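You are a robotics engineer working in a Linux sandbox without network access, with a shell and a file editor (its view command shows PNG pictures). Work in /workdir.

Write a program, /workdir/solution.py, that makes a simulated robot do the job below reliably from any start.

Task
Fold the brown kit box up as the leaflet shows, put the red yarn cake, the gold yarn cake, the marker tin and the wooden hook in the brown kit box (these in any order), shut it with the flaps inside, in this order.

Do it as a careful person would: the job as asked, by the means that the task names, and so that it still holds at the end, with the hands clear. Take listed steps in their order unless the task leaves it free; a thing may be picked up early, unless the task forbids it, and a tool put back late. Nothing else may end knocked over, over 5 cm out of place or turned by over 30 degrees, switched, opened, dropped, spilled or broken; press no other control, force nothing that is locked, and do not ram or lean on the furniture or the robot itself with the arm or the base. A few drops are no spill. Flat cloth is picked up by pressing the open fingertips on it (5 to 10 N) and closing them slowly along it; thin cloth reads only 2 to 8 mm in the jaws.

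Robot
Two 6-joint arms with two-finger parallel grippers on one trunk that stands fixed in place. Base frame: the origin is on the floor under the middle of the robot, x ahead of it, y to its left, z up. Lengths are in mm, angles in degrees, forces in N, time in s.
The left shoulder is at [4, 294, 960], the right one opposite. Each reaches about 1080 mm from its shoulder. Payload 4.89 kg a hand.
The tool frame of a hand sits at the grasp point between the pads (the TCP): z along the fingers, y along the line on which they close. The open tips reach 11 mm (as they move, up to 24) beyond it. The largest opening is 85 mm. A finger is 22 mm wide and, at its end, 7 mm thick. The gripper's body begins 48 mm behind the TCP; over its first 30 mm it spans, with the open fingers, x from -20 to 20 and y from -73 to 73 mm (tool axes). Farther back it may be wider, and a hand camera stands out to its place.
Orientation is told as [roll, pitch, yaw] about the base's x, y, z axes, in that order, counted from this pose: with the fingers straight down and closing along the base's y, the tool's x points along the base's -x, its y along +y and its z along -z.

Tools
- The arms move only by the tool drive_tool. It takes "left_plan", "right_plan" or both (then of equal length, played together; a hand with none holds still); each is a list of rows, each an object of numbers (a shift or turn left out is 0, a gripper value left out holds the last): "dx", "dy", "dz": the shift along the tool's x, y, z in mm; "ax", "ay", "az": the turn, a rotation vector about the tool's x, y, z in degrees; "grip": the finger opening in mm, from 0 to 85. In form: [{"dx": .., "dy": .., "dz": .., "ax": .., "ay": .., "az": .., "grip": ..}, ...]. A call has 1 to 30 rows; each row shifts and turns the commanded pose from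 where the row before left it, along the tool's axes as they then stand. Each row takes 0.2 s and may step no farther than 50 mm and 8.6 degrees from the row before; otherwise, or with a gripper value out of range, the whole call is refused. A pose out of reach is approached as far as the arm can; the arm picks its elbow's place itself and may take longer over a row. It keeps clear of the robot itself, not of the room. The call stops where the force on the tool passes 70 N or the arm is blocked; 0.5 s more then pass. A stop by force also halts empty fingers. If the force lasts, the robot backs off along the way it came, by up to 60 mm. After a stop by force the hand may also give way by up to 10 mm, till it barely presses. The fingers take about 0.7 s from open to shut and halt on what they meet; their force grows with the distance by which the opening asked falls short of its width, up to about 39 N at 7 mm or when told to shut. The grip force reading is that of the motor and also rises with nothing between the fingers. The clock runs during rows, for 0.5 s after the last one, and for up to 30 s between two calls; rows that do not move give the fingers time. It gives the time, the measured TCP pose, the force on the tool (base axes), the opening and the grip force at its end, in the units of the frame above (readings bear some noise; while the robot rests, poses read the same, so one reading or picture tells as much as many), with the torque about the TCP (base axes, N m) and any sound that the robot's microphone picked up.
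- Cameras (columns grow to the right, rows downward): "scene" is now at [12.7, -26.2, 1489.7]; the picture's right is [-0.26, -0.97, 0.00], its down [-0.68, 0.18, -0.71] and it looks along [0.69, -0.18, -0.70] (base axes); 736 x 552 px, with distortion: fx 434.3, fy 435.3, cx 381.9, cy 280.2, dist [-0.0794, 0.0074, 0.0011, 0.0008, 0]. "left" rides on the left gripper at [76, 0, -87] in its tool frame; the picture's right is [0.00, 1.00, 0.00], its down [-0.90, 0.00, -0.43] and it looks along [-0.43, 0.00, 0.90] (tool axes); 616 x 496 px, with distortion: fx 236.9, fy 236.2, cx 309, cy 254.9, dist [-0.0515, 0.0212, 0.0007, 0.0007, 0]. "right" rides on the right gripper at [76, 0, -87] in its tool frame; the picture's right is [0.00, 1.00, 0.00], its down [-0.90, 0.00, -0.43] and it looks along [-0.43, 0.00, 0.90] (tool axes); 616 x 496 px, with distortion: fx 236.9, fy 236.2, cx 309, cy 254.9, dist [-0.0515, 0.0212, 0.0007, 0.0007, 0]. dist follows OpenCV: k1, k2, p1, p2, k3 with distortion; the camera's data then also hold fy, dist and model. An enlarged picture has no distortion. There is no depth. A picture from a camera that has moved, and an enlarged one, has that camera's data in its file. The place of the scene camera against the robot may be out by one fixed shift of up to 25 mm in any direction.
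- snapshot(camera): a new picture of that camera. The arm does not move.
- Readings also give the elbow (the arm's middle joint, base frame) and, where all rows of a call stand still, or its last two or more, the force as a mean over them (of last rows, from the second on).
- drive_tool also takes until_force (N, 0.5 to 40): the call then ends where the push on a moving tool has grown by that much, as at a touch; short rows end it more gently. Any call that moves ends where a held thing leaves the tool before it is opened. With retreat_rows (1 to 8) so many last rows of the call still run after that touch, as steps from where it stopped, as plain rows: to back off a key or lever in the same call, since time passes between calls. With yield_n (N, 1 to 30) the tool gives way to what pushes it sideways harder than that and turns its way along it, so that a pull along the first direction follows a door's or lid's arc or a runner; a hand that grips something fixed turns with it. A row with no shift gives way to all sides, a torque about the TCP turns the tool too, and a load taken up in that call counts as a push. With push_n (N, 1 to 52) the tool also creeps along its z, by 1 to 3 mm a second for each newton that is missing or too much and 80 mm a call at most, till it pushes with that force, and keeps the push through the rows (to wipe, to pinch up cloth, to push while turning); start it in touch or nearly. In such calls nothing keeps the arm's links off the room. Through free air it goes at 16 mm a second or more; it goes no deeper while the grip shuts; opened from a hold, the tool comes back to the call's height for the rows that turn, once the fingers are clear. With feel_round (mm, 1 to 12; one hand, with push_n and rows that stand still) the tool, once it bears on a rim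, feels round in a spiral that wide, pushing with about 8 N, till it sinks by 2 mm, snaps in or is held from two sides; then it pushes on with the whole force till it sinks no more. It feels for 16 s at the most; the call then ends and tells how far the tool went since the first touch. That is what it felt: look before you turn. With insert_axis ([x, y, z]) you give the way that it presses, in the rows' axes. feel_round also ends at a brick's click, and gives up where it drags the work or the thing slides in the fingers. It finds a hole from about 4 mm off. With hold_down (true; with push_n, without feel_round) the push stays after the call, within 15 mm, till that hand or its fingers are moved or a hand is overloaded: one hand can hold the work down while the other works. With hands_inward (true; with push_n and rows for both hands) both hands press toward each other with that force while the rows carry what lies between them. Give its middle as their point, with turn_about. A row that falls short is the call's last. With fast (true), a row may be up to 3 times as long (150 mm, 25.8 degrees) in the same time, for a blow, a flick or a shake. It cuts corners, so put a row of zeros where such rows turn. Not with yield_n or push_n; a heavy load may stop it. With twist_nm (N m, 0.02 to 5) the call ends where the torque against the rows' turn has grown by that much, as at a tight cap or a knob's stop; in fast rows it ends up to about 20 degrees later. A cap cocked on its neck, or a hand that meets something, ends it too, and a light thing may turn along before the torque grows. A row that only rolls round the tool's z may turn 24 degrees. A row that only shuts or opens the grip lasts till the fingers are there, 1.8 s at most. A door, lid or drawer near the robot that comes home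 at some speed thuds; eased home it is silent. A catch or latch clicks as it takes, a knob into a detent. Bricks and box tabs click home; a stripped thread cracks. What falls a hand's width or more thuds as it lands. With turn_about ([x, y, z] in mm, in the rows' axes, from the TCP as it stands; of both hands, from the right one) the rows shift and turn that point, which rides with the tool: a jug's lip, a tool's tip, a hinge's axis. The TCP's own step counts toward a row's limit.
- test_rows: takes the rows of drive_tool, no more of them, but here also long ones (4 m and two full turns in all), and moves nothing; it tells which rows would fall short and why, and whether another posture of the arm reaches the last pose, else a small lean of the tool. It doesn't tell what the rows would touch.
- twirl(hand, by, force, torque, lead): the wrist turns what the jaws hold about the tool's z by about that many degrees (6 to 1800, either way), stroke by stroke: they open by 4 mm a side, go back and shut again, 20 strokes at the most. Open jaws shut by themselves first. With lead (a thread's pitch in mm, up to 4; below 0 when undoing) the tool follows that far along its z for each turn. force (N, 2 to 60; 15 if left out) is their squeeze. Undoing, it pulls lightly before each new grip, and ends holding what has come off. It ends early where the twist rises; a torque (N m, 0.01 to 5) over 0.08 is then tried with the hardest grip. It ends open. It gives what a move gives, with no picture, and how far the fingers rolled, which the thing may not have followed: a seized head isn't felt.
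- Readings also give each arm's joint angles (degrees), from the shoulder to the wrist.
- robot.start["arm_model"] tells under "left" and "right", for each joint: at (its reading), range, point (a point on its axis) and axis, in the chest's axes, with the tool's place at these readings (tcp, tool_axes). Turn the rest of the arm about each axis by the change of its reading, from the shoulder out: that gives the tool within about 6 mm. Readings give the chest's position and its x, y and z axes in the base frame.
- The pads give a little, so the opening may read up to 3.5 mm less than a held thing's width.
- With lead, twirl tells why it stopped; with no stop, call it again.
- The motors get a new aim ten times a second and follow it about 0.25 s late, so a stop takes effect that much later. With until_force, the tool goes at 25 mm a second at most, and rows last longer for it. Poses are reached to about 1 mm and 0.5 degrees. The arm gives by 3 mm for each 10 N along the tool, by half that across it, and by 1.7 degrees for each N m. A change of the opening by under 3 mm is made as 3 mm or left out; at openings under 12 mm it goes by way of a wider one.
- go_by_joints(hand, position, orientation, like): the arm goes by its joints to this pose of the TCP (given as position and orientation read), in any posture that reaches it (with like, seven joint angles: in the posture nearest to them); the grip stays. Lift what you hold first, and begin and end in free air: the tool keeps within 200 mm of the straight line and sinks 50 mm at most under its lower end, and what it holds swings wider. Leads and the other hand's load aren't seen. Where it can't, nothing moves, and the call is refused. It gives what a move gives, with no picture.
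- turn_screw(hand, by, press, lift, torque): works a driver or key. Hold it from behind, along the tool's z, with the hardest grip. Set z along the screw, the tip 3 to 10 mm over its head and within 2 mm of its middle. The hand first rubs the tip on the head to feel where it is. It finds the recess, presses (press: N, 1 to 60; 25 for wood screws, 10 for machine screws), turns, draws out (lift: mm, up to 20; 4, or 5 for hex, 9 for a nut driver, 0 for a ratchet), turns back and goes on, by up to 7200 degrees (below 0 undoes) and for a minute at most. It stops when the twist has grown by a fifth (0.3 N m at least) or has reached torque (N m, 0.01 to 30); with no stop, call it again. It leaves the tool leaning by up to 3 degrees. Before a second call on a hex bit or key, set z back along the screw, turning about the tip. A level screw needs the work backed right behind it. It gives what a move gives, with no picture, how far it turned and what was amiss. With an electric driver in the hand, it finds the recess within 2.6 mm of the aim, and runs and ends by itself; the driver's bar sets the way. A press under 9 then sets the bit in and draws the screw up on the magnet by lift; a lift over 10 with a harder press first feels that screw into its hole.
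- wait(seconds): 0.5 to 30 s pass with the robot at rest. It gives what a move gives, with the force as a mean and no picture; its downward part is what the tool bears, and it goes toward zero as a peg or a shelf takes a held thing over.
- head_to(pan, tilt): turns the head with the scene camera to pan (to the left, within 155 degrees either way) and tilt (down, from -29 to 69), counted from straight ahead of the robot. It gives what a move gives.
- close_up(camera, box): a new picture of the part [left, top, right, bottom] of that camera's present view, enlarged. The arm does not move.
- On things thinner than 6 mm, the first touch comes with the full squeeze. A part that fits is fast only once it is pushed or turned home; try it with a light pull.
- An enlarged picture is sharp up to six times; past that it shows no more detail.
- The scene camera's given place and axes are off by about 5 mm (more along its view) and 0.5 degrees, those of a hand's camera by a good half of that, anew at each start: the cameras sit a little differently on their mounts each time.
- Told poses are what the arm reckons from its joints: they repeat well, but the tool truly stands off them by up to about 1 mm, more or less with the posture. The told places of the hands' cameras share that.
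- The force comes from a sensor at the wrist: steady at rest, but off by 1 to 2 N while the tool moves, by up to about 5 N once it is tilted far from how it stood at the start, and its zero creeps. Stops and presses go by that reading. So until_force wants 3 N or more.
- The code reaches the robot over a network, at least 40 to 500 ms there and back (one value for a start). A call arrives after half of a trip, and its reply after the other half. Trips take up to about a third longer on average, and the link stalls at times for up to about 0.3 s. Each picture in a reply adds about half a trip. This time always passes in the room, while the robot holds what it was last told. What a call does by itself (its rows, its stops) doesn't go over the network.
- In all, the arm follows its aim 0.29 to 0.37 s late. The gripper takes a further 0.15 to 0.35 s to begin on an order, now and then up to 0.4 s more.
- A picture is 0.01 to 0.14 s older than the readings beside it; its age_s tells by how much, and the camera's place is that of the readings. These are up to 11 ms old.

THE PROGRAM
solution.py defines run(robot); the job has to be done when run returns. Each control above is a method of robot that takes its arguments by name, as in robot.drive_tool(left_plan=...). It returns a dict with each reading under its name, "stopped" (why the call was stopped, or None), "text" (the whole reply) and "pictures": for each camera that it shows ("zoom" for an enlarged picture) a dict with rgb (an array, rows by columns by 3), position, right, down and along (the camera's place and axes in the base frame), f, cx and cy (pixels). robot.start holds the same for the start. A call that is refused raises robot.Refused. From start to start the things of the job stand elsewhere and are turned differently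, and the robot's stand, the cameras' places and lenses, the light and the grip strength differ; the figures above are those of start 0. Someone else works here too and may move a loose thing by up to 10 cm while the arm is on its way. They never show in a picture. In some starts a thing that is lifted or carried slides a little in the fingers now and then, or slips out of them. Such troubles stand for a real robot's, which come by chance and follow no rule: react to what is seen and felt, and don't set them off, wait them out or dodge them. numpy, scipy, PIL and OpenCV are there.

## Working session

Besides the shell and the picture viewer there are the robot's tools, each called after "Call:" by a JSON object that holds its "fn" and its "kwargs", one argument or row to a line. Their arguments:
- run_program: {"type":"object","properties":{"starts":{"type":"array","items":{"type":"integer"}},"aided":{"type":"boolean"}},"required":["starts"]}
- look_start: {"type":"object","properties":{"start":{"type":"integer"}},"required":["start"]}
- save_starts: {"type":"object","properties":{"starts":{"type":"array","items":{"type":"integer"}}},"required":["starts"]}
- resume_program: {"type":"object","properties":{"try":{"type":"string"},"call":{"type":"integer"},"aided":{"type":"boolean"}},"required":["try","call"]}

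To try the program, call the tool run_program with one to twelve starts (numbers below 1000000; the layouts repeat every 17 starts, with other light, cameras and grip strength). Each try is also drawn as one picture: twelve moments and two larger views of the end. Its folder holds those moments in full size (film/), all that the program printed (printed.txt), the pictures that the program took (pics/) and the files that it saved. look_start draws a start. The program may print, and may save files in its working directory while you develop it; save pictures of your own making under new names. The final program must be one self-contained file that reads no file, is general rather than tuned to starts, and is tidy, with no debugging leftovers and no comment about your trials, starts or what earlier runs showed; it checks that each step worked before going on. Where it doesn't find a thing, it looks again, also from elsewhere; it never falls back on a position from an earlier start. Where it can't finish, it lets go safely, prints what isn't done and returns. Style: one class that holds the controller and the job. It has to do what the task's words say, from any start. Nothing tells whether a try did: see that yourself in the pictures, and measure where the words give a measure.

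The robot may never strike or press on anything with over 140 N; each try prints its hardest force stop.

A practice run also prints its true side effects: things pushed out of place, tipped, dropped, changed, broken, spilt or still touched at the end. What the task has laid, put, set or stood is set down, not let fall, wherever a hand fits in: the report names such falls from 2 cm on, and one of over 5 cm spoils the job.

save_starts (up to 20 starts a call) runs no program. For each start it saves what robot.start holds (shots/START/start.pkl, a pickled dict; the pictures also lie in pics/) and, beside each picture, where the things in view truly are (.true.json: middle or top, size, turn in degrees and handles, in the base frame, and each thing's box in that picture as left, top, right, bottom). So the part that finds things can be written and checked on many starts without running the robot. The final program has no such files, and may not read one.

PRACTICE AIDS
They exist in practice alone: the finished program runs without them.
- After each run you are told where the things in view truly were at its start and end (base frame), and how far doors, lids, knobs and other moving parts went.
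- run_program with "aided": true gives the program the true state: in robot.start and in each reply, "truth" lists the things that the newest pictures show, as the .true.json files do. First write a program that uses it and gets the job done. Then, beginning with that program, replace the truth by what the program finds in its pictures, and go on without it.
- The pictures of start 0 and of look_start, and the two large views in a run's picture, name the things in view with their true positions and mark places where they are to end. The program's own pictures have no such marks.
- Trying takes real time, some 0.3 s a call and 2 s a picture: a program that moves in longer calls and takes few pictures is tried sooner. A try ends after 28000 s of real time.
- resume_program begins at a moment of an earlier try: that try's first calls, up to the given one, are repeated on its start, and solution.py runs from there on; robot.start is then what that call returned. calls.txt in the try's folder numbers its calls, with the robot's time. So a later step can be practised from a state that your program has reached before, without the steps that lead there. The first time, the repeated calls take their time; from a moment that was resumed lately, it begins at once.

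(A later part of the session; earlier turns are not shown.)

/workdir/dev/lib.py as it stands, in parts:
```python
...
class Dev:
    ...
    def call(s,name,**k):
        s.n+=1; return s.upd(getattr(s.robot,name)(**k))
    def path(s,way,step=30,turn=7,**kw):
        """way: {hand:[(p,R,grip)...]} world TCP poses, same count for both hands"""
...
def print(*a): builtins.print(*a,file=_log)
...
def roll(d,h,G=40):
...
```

View /workdir/pics/items.png

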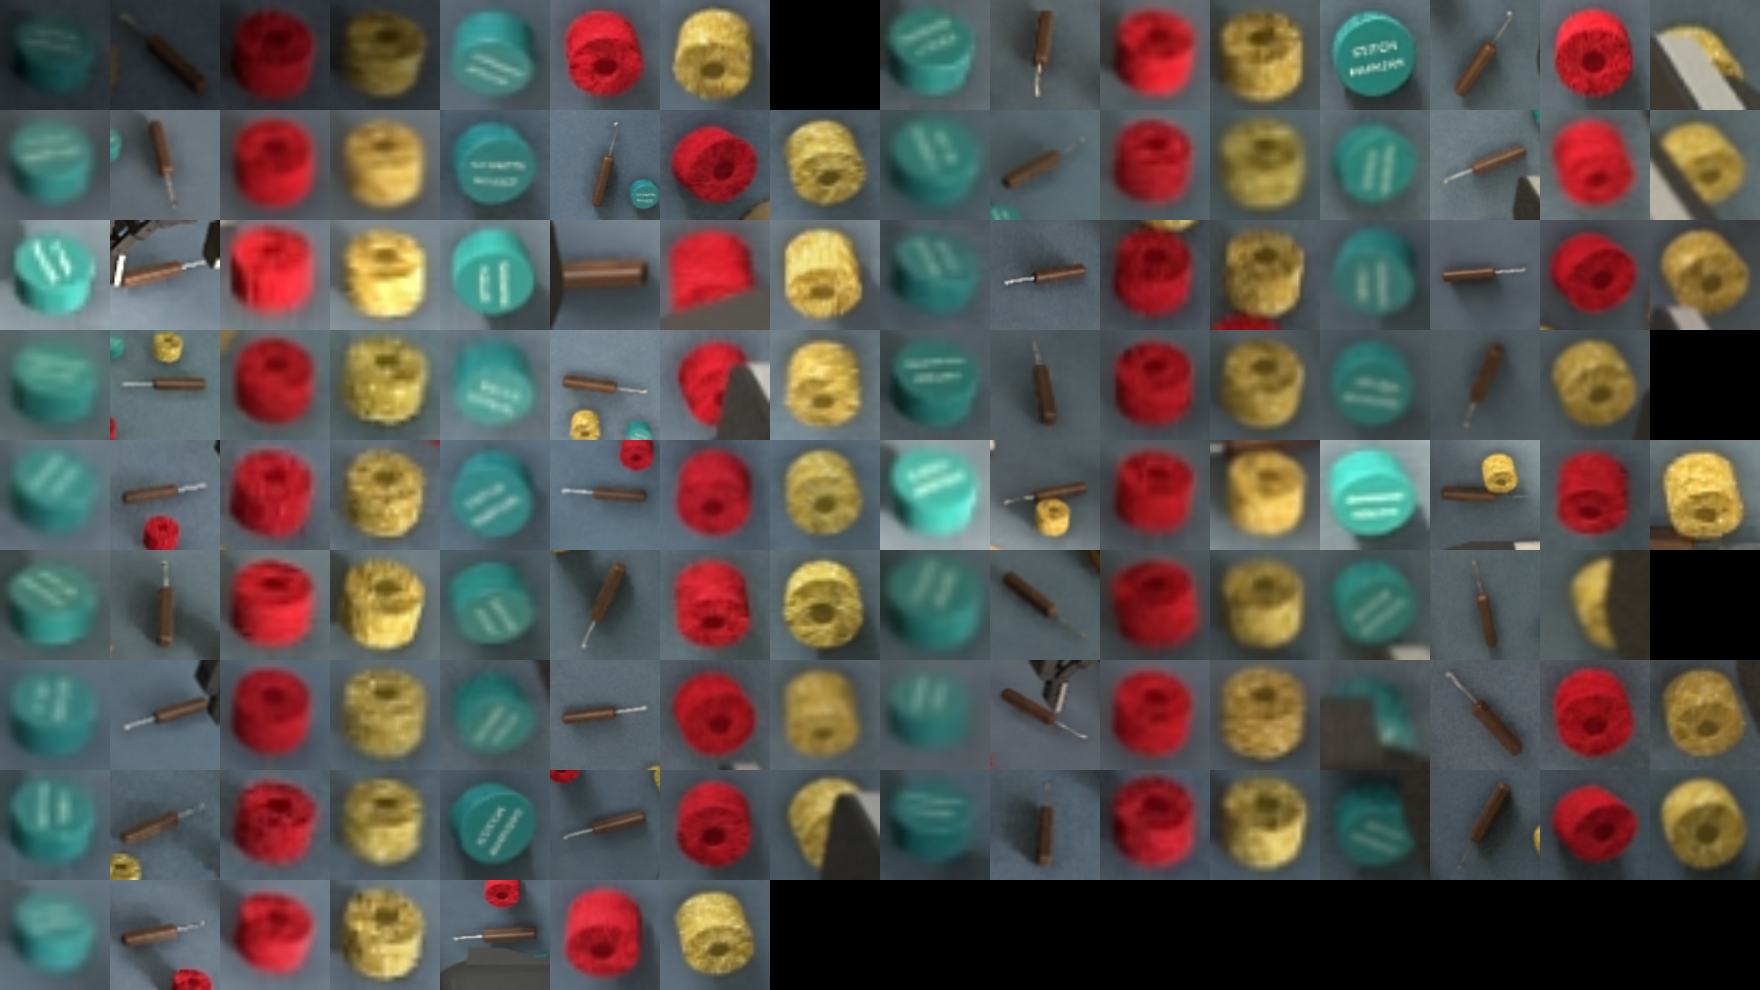

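```bash
mkdir -p /workdir/src && cd /workdir && cat > src/a_head.py <<'EOF'
"""Folds the kit box, packs the crochet kit into it and shuts it.

Lengths are in mm, angles in degrees and forces in N. Most poses are given in the box frame: its
origin is on the table under the middle of the box's floor, u runs across the blank away from the
robot, v runs along the blank towards the lid, and z is up.
"""
import math

import cv2
import numpy as np
from scipy.spatial.transform import Rotation

HANDS = ('left', 'right')
U, V, Z = np.eye(3)
SIDES = {'near': -1, 'far': 1}
CARD = 3.0
WALL = 54.0


def vec(*values):
    return np.array(values, float)


def turn(axis, degrees):
    return Rotation.from_rotvec(np.asarray(axis, float) * math.radians(degrees)).as_matrix()


def cos_sin(degrees):
    return math.cos(math.radians(degrees)), math.sin(math.radians(degrees))


def attitude(yaw=0, lean=0, towards=V):
    """Tool axes with the fingers down, rolled by yaw, and the wrist leant towards a direction."""
    return turn(np.cross(Z, towards), lean) @ turn(Z, yaw) @ np.diag([-1.0, 1.0, -1.0])


def blank_panels():
    """name: (parent, a point of the crease, the way out from it, convex outline), lying flat."""
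    def band(start, end, start_half, end_half):
        return [(-start_half, start), (start_half, start), (end_half, end), (-end_half, end)]

    def mirrored(outline, su, sv=1):
        return [(su * u, sv * v) for u, v in outline]

    side = [(96.5, -75), (148, -75), (148, 75), (96.5, 75)]
    ear = [(99, 75), (146.5, 75), (146.5, 113), (137, 133), (99, 133)]
    tab = [(34, -184.2), (70, -184.2), (68, -187.3), (36, -187.3)]
    wing = [(92, 134), (101, 136), (109, 141.5), (119, 152), (128, 166), (136.5, 182),
            (136.5, 249), (92, 265)]
    panels = {
        'floor': (None, (0, 0), V, band(-76.5, 76.5, 96.5, 96.5)),
        'front wall': ('floor', (0, -76.5), -V, band(-76.5, -127.5, 97, 97)),
        'wall top': ('front wall', (0, -127.5), -V, band(-127.5, -134.5, 94.5, 94.5)),
        'inner wall': ('wall top', (0, -134.5), -V, band(-134.5, -184.2, 94.5, 92)),
        'back wall': ('floor', (0, 76.5), V, band(76.5, 127.5, 97, 97)),
        'lid': ('back wall', (0, 127.5), V, band(127.5, 270.5, 92.5, 92.5)),
        'flap': ('lid', (0, 270.5), V, band(270.5, 314, 88, 77)),
    }
    for name, su in SIDES.items():
        panels[f'{name} side'] = ('floor', (su * 96.5, 0), su * U, mirrored(side, su))
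        panels[f'{name} wing'] = ('lid', (su * 92, 215), su * U, mirrored(wing, su))
        panels[f'{name} tab'] = ('inner wall', (0, -184.2), -V, mirrored(tab, su))
        for end, sv in (('front', -1), ('back', 1)):
            panels[f'{name} {end} ear'] = (f'{name} side', (0, sv * 73.3), sv * V,
                                           mirrored(ear, su, sv))
    return panels


PANELS = blank_panels()


class Setback(Exception):
    """A step could not be done."""


class KitPacker:
    def __init__(self, robot):
        self.robot = robot
        self.reading = robot.start
        self.aim = {hand: self.measured(hand) for hand in HANDS}
        self.opening = {hand: self.reading[f'{hand}_grip_width'] for hand in HANDS}
        self.place = np.zeros(3)
        self.folds = {}
        self.table_z = 740.0
        self.table_corner = None
        self.camera_fix = {camera: np.zeros(6) for camera in ('scene',) + HANDS}
        self.overview = None
        self.sounds = ''

EOF
cat > src/c_vision.py <<'EOF'
    # ---------------------------------------------------------------- cameras

    def picture(self, camera, box=None):
        if box is None:
            return self.as_view(camera, self.call('snapshot', camera=camera)['pictures'][camera])
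        return self.as_view(camera, self.call('close_up', camera=camera, box=box)['pictures']['zoom'])

    @staticmethod
    def as_view(camera, shot):
        """A picture as log colour ratios, which shade hardly changes, with its camera's data."""
        logs = np.log(cv2.GaussianBlur(shot['rgb'].astype(np.float32), (0, 0), 0.7) + 4)
        return {'camera': camera, 'logs': logs, 'warmth': logs[..., 0] - logs[..., 2],
                'position': np.asarray(shot['position'], float),
                'axes': np.column_stack([shot['right'], shot['down'], shot['along']]),
                'focal': vec(shot['f'], shot.get('fy', shot['f'])),
                'centre': vec(shot['cx'], shot['cy']), 'dist': shot.get('dist', np.zeros(5))}

    def close_up(self, points, margin):
        """The scene camera's enlarged view of some points of the base frame."""
        rows, columns = self.overview['warmth'].shape
        size = vec(columns, rows)
        seen = self.pixels(self.overview, self.rays(self.overview, points))
        low, high = seen.min(0) - margin, seen.max(0) + margin
        half = size / 2 * np.clip(((high - low) / size).max(), 1 / 6, 1)
        middle = np.clip((low + high) / 2, half, size - half)
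        return self.picture('scene', [round(x) for x in (*(middle - half), *(middle + half))])

    def camera_pose(self, view):
        fix = self.camera_fix[view['camera']]
        return view['position'] + view['axes'] @ fix[:3], view['axes'] @ turn(fix[3:], 1)

    def rays(self, view, points):
        position, axes = self.camera_pose(view)
        local = (points - position) @ axes
        return local[..., :2] / np.maximum(local[..., 2:], 1)

    @staticmethod
    def pixels(view, rays):
        k1, k2, p1, p2 = view['dist'][:4]
        a, b = rays[..., 0], rays[..., 1]
        r2 = a * a + b * b
        radial = 1 + k1 * r2 + k2 * r2 * r2
        bent = np.stack([a * radial + 2 * p1 * a * b + p2 * (r2 + 2 * a * a),
                         b * radial + p1 * (r2 + 2 * b * b) + 2 * p2 * a * b], -1)
        return view['centre'] + view['focal'] * bent

    def sample(self, view, layer, rays):
        """Values of a picture's layer along a grid of rays; NaN outside the picture."""
        at = self.pixels(view, rays).astype(np.float32)
        return cv2.remap(view[layer], at, None, cv2.INTER_LINEAR, borderValue=(np.nan,) * 3)

    def plan_view(self, view, layer, low, high, pitch, height=0.0):
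        """The picture laid on a level plane, rows along x and columns along y, and its points."""
        x, y = np.meshgrid(*(np.arange(a, b, pitch) for a, b in zip(low, high)), indexing='ij')
        points = np.stack([x, y, np.full_like(x, self.table_z + height, float)], -1)
        return self.sample(view, layer, self.rays(view, points)), points

    # ---------------------------------------------------------------- the box in the pictures

    @property
    def frame(self):
        return turn(Z, self.place[2])

    def to_base(self, points):
        return np.asarray(points, float) @ self.frame.T + vec(*self.place[:2], self.table_z)

    def to_box(self, points):
        return (points - vec(*self.place[:2], self.table_z)) @ self.frame

    def shape(self, **changed):
        """The corners of each panel in the box frame, folded as the box is believed to be."""
        folds = {**self.folds, **changed}
        placed, corners = {None: (np.eye(3), np.zeros(3))}, {}
        for name, (parent, crease, out, outline) in PANELS.items():
            pivot = vec(*crease, CARD / 2)
            fold = turn(np.cross(out, Z), folds.get(name, 0))
            axes, shift = placed[parent]
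            placed[name] = axes @ fold, axes @ (pivot - fold @ pivot) + shift
            flat = np.array([(u, v, z) for z in (0, CARD) for u, v in outline])
            corners[name] = flat @ placed[name][0].T + placed[name][1]
        return corners

    def outline(self, view):
        """Points along the box's silhouette, with their outward normals in the picture."""
        hulls, points, normals = [], [], []
        for corners in self.shape().values():
            rays = self.rays(view, self.to_base(corners))
            order = cv2.convexHull(rays.astype(np.float32), returnPoints=False).ravel()
            along = rays[np.roll(order, -1)] - rays[order]
            out = along[:, ::-1] * (1, -1) / np.linalg.norm(along, axis=1, keepdims=True)
            hulls.append((out, (out * rays[order]).sum(1)))
            for a, b, normal in zip(corners[order], corners[np.roll(order, -1)], out):
                count = int(np.linalg.norm(b - a) / 4)
                points += [a + (b - a) * k / count for k in range(1, count)]
                normals += [normal] * max(count - 1, 0)
        points, normals = np.array(points), np.array(normals)
        world = self.to_base(points)
        depths = np.linalg.norm(world - view['position'], axis=1)
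        rays = self.rays(view, world)
        clear = np.ones(len(points), bool)
        for gap in (0.2, 4):
            beside = rays + normals * (gap / depths)[:, None]
            for out, level in hulls:
                clear &= (beside @ out.T > level).any(1)
        return points[clear], normals[clear], depths[clear]

    def find_edges(self, view, reach):
        """Where the card ends, near each point of the silhouette, and what share of them was found."""
        points, normals, depths = self.outline(view)
        rays = self.rays(view, self.to_base(points))
        pixel = 1 / view['focal'][0]
        half = math.ceil(2 * reach / depths.min() / pixel) + 5
        offsets = np.arange(-half, half + 1) * pixel / 2
        profiles = self.sample(view, 'warmth', rays[:, None] + offsets[:, None] * normals[:, None])
        weights = vec(1, 2, 2, 1, 0, -1, -2, -2, -1) / 6
        drops = np.nan_to_num(np.lib.stride_tricks.sliding_window_view(profiles, 9, 1) @ weights)
        best = drops.argmax(1)
        rows = np.arange(len(best))
        before, peak, after = (drops[rows, np.clip(best + k, 0, drops.shape[1] - 1)] for k in (-1, 0, 1))
        found = (peak > 0.18) & (peak > before) & (peak > after)
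        shift = offsets[best + 4] + (after - before) / np.maximum(2 * peak - before - after, 1e-6) * pixel / 4
        levels = (rays * normals).sum(1) + shift
        return points[found], normals[found], depths[found], levels[found], len(points)

    def fit(self, views, reaches, cameras=()):
        """Shifts the box, and the named cameras, until its silhouette lies on the edges in the
        views. Returns the share of the silhouette that then agrees with them."""
        spreads = {'scene': (15, 15, 15, 0.5, 0.5, 0.5), 'left': (3, 3, 3, 0.3, 0.3, 0.3)}
        stiffness = np.concatenate([np.zeros(3)] + [1 / vec(*spreads[name]) ** 2 for name in cameras])
        values = np.concatenate([self.place] + [self.camera_fix[name] for name in cameras])

        def misfit(trial):
            self.place = trial[:3].copy()
            for k, name in enumerate(cameras):
                self.camera_fix[name] = trial[3 + 6 * k:9 + 6 * k].copy()
            return np.concatenate([((self.rays(view, self.to_base(points)) * normals).sum(1) - levels) * depths
                                   for view, (points, normals, depths, levels, _) in zip(views, edges)])

        for reach in reaches:
            edges = [self.find_edges(view, reach) for view in views]
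            slopes = np.column_stack([(misfit(values + step) - misfit(values - step)) / 0.02
                                      for step in 0.01 * np.eye(len(values))])
            for scale in (reach, reach / 2, reach / 4, reach / 6, reach / 6):
                errors = misfit(values)
                weighted = slopes.T / (1 + (errors / scale) ** 2) ** 2
                values = values - np.linalg.solve(weighted @ slopes + np.diag(stiffness + 1e-3),
                                                  weighted @ errors + stiffness * values)
            errors = misfit(values)
        return (np.abs(errors) < 1.5).sum() / sum(edge[4] for edge in edges)

    def search_blank(self, view):
        """Puts the flat blank where its outline best parts warm card from the cooler table."""
        pitch, half = 5, 70
        warmth, points = self.plan_view(view, 'warmth', (150, -950), (1450, 800), pitch)
        warmth = np.nan_to_num(warmth, nan=float(np.nanmedian(warmth)))
        best = -np.inf
        for yaw in range(-180, 180, 4):
            mask = np.zeros((2 * half + 1,) * 2, np.uint8)
            for corners in self.shape().values():
                cells = (corners @ turn(Z, yaw).T)[:, 1::-1] / pitch + half
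                cv2.fillConvexPoly(mask, cv2.convexHull(np.round(cells).astype(np.int32)), 1)
            inner, outer = mask - cv2.erode(mask, None, iterations=4), cv2.dilate(mask, None, iterations=4) - mask
            template = (inner / inner.sum() - outer / outer.sum()).astype(np.float32)
            _, score, _, (column, row) = cv2.minMaxLoc(cv2.matchTemplate(warmth, template, cv2.TM_CCORR))
            if score > best:
                best, self.place = score, vec(*points[row + half, column + half, :2], yaw)

    def find_table_corner(self, view):
        """The x of the table's front edge and the y of its left edge."""
        x, y = self.place[:2]
        warmth, points = self.plan_view(view, 'warmth', (x - 400, y - 500), (x + 250, y + 600), 2)
        blue = cv2.morphologyEx((warmth < np.nanpercentile(warmth, 20) + 0.22).astype(np.uint8),
                                cv2.MORPH_OPEN, np.ones((3, 3)))
        _, labels, stats, _ = cv2.connectedComponentsWithStats(blue)
        table = np.isin(labels, 1 + np.flatnonzero(stats[1:, cv2.CC_STAT_AREA] > 2500))
        left = np.percentile([points[0, row, 1].max() for row in table if row.any()], 80) + 1
        skirt = np.percentile([points[column, 0, 0].min() for column in table.T if column.any()], 35)
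        eye = self.camera_pose(view)[0]
        return vec(skirt + (skirt - eye[0]) * TABLE_THICKNESS / (eye[2] - self.table_z), left)

EOF
sed -i 's/^WALL = 54.0/WALL = 54.0\nTABLE_THICKNESS = 28.0/' src/a_head.py
cat > dev/off.py <<'EOF'
import pickle,json,glob,sys,time,numpy as np,cv2,types
np.set_printoptions(precision=1,suppress=True,linewidth=200)
ns={}
parts=sorted(glob.glob('/workdir/src/*.py'))
exec(compile(''.join(open(p).read() for p in parts),'src','exec'),ns)
globals().update({k:v for k,v in ns.items() if not k.startswith('__')})
if not hasattr(KitPacker,'measured'): KitPacker.measured=lambda s,h:None
def packer(n=0):
    s=pickle.load(open(f'/workdir/shots/{n}/start.pkl','rb'))
    return KitPacker(types.SimpleNamespace(start=s)),s
def things(n):
    T=[]
    for f in glob.glob(f'/workdir/shots/{n}/pics/*.true.json'): T+=json.load(open(f))['things']
    return T
def load(path):
    j=json.load(open(path[:-4]+'.json')); j={k:(np.array(v) if isinstance(v,list) else v) for k,v in j.items()}
    j['rgb']=cv2.imread(path)[...,::-1].copy(); return j
def overlay(k,view,rgb,s=1):
    im=cv2.resize(rgb,None,fx=s,fy=s,interpolation=cv2.INTER_CUBIC)
    p,n,d=k.outline(view)
    for x,y in k.pixels(view,k.rays(view,k.to_base(p))): cv2.circle(im,(int((x+.5)*s*16-8),int((y+.5)*s*16-8)),12,(255,0,0),-1,cv2.LINE_AA,4)
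    return im
EOF
cat > dev/t1.py <<'EOF'
from off import *
for n in range(17):
    k,s=packer(n); v=k.as_view('scene',s['pictures']['scene']); t=time.time()
    k.search_blank(v); p0=k.place.copy(); t1=time.time()
    q=k.fit([v],(20,10,6,4),('scene',)); b=[x for x in things(n) if x['name']=='brown kit box'][0]
    tr=np.array([*b['centre'][:2],b['yaw']])
    c=k.find_table_corner(v)
    print(n,p0-tr,k.place-tr,f'{q:.2f}',k.camera_fix['scene'],'table',c-(k.place-tr)[:2],f'{t1-t:.2f} {time.time()-t1:.2f}')
EOF
cd dev && python3 t1.py
```

```text
0 [12. -3.  1.] [-9.  -8.8 -0.5] 0.91 [ 0.1  1.4  1.4 -0.6  0.3 -0.3] table [548. 300.] 0.23 0.07
1 [ 4. 14.  0.] [-1.8 11.6 -0.3] 0.95 [-0.   8.3  6.5  0.3 -0.   0.1] table [547.9 349. ] 0.22 0.06
2 [11. 17.  0.] [-6.  16.1 -0.1] 0.83 [ 0.1  9.3  7.8 -0.   0.  -0. ] table [595.7 349. ] 0.22 0.06
3 [19. -9.  2.] [21.1 -3.   0.3] 0.87 [-0.   5.9  4.9  0.4 -0.4  0.5] table [546.7 349. ] 0.22 0.07
4 [ 2. -5. -1.] [-6.2 -5.5 -0.3] 0.94 [-0.1  7.8  7.5  0.1  0.1 -0.1] table [547.3 250. ] 0.22 0.06
5 [23. -2.  1.] [ 11.5 -11.1  -0.1] 0.95 [ 0.   5.8  5.6  0.1  0.4 -0.4] table [547.8 398. ] 0.23 0.06
6 [27. 18.  0.] [ 2.6 11.6  0.7] 0.90 [-0.  12.1 10.  -0.2  0.2 -0.2] table [547.3 298. ] 0.22 0.06
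7 [29. -1.  0.] [17.5 -5.7  0.3] 0.94 [ 0.   2.2  2.2 -0.1  0.2 -0.2] table [597.7 349. ] 0.23 0.06
8 [18. -6. -2.] [  1.1 -12.5   0. ] 0.89 [ 0.  12.1  7.2 -0.1  0.3 -0.5] table [597.2 299. ] 0.22 0.06
9 [ 3. 11.  2.] [-8.   4.9  0.4] 0.94 [-0.  10.3 10.9  0.5  0.1 -0.1] table [547.6 399. ] 0.22 0.06
10 [-8.  3.  0.] [-2.2 -0.9 -0. ] 0.87 [ 0.   2.6  2.7  0.6  0.  -0. ] table [546.3 397. ] 0.22 0.06
11 [ 4. 24.  1.] [ 3.6 18.8  0.9] 0.87 [-0.   7.2  5.3  0.4  0.1 -0.2] table [596.6 351. ] 0.23 0.06
12 [14. -3.  2.] [17.3 -6.2  0.5] 0.98 [ 0.   0.   0.   0.3  0.2 -0.2] table [597.7 350. ] 0.22 0.06
13 [32.  8. -1.] [18.   7.4  0.3] 0.73 [-0.1  2.9  2.9 -0.3  0.2 -0.2] table [546.1 249. ] 0.22 0.06
14 [ 8. 13.  0.] [ 5.1 13.5  1.1] 0.96 [-0.   7.6  7.7  0.4 -0.1  0.1] table [546.9 348. ] 0.22 0.06
15 [ 0. 15.  1.] [ 4.3  5.1 -0.1] 0.95 [-0.   2.4  2.4  0.7  0.4 -0.4] table [548.5 348. ] 0.22 0.06
16 [ 5. 11. -1.] [-4.3 12.1 -0.4] 0.93 [ 0.   8.3  8.7  0.2 -0.   0. ] table [547.6 348. ] 0.22 0.08
```

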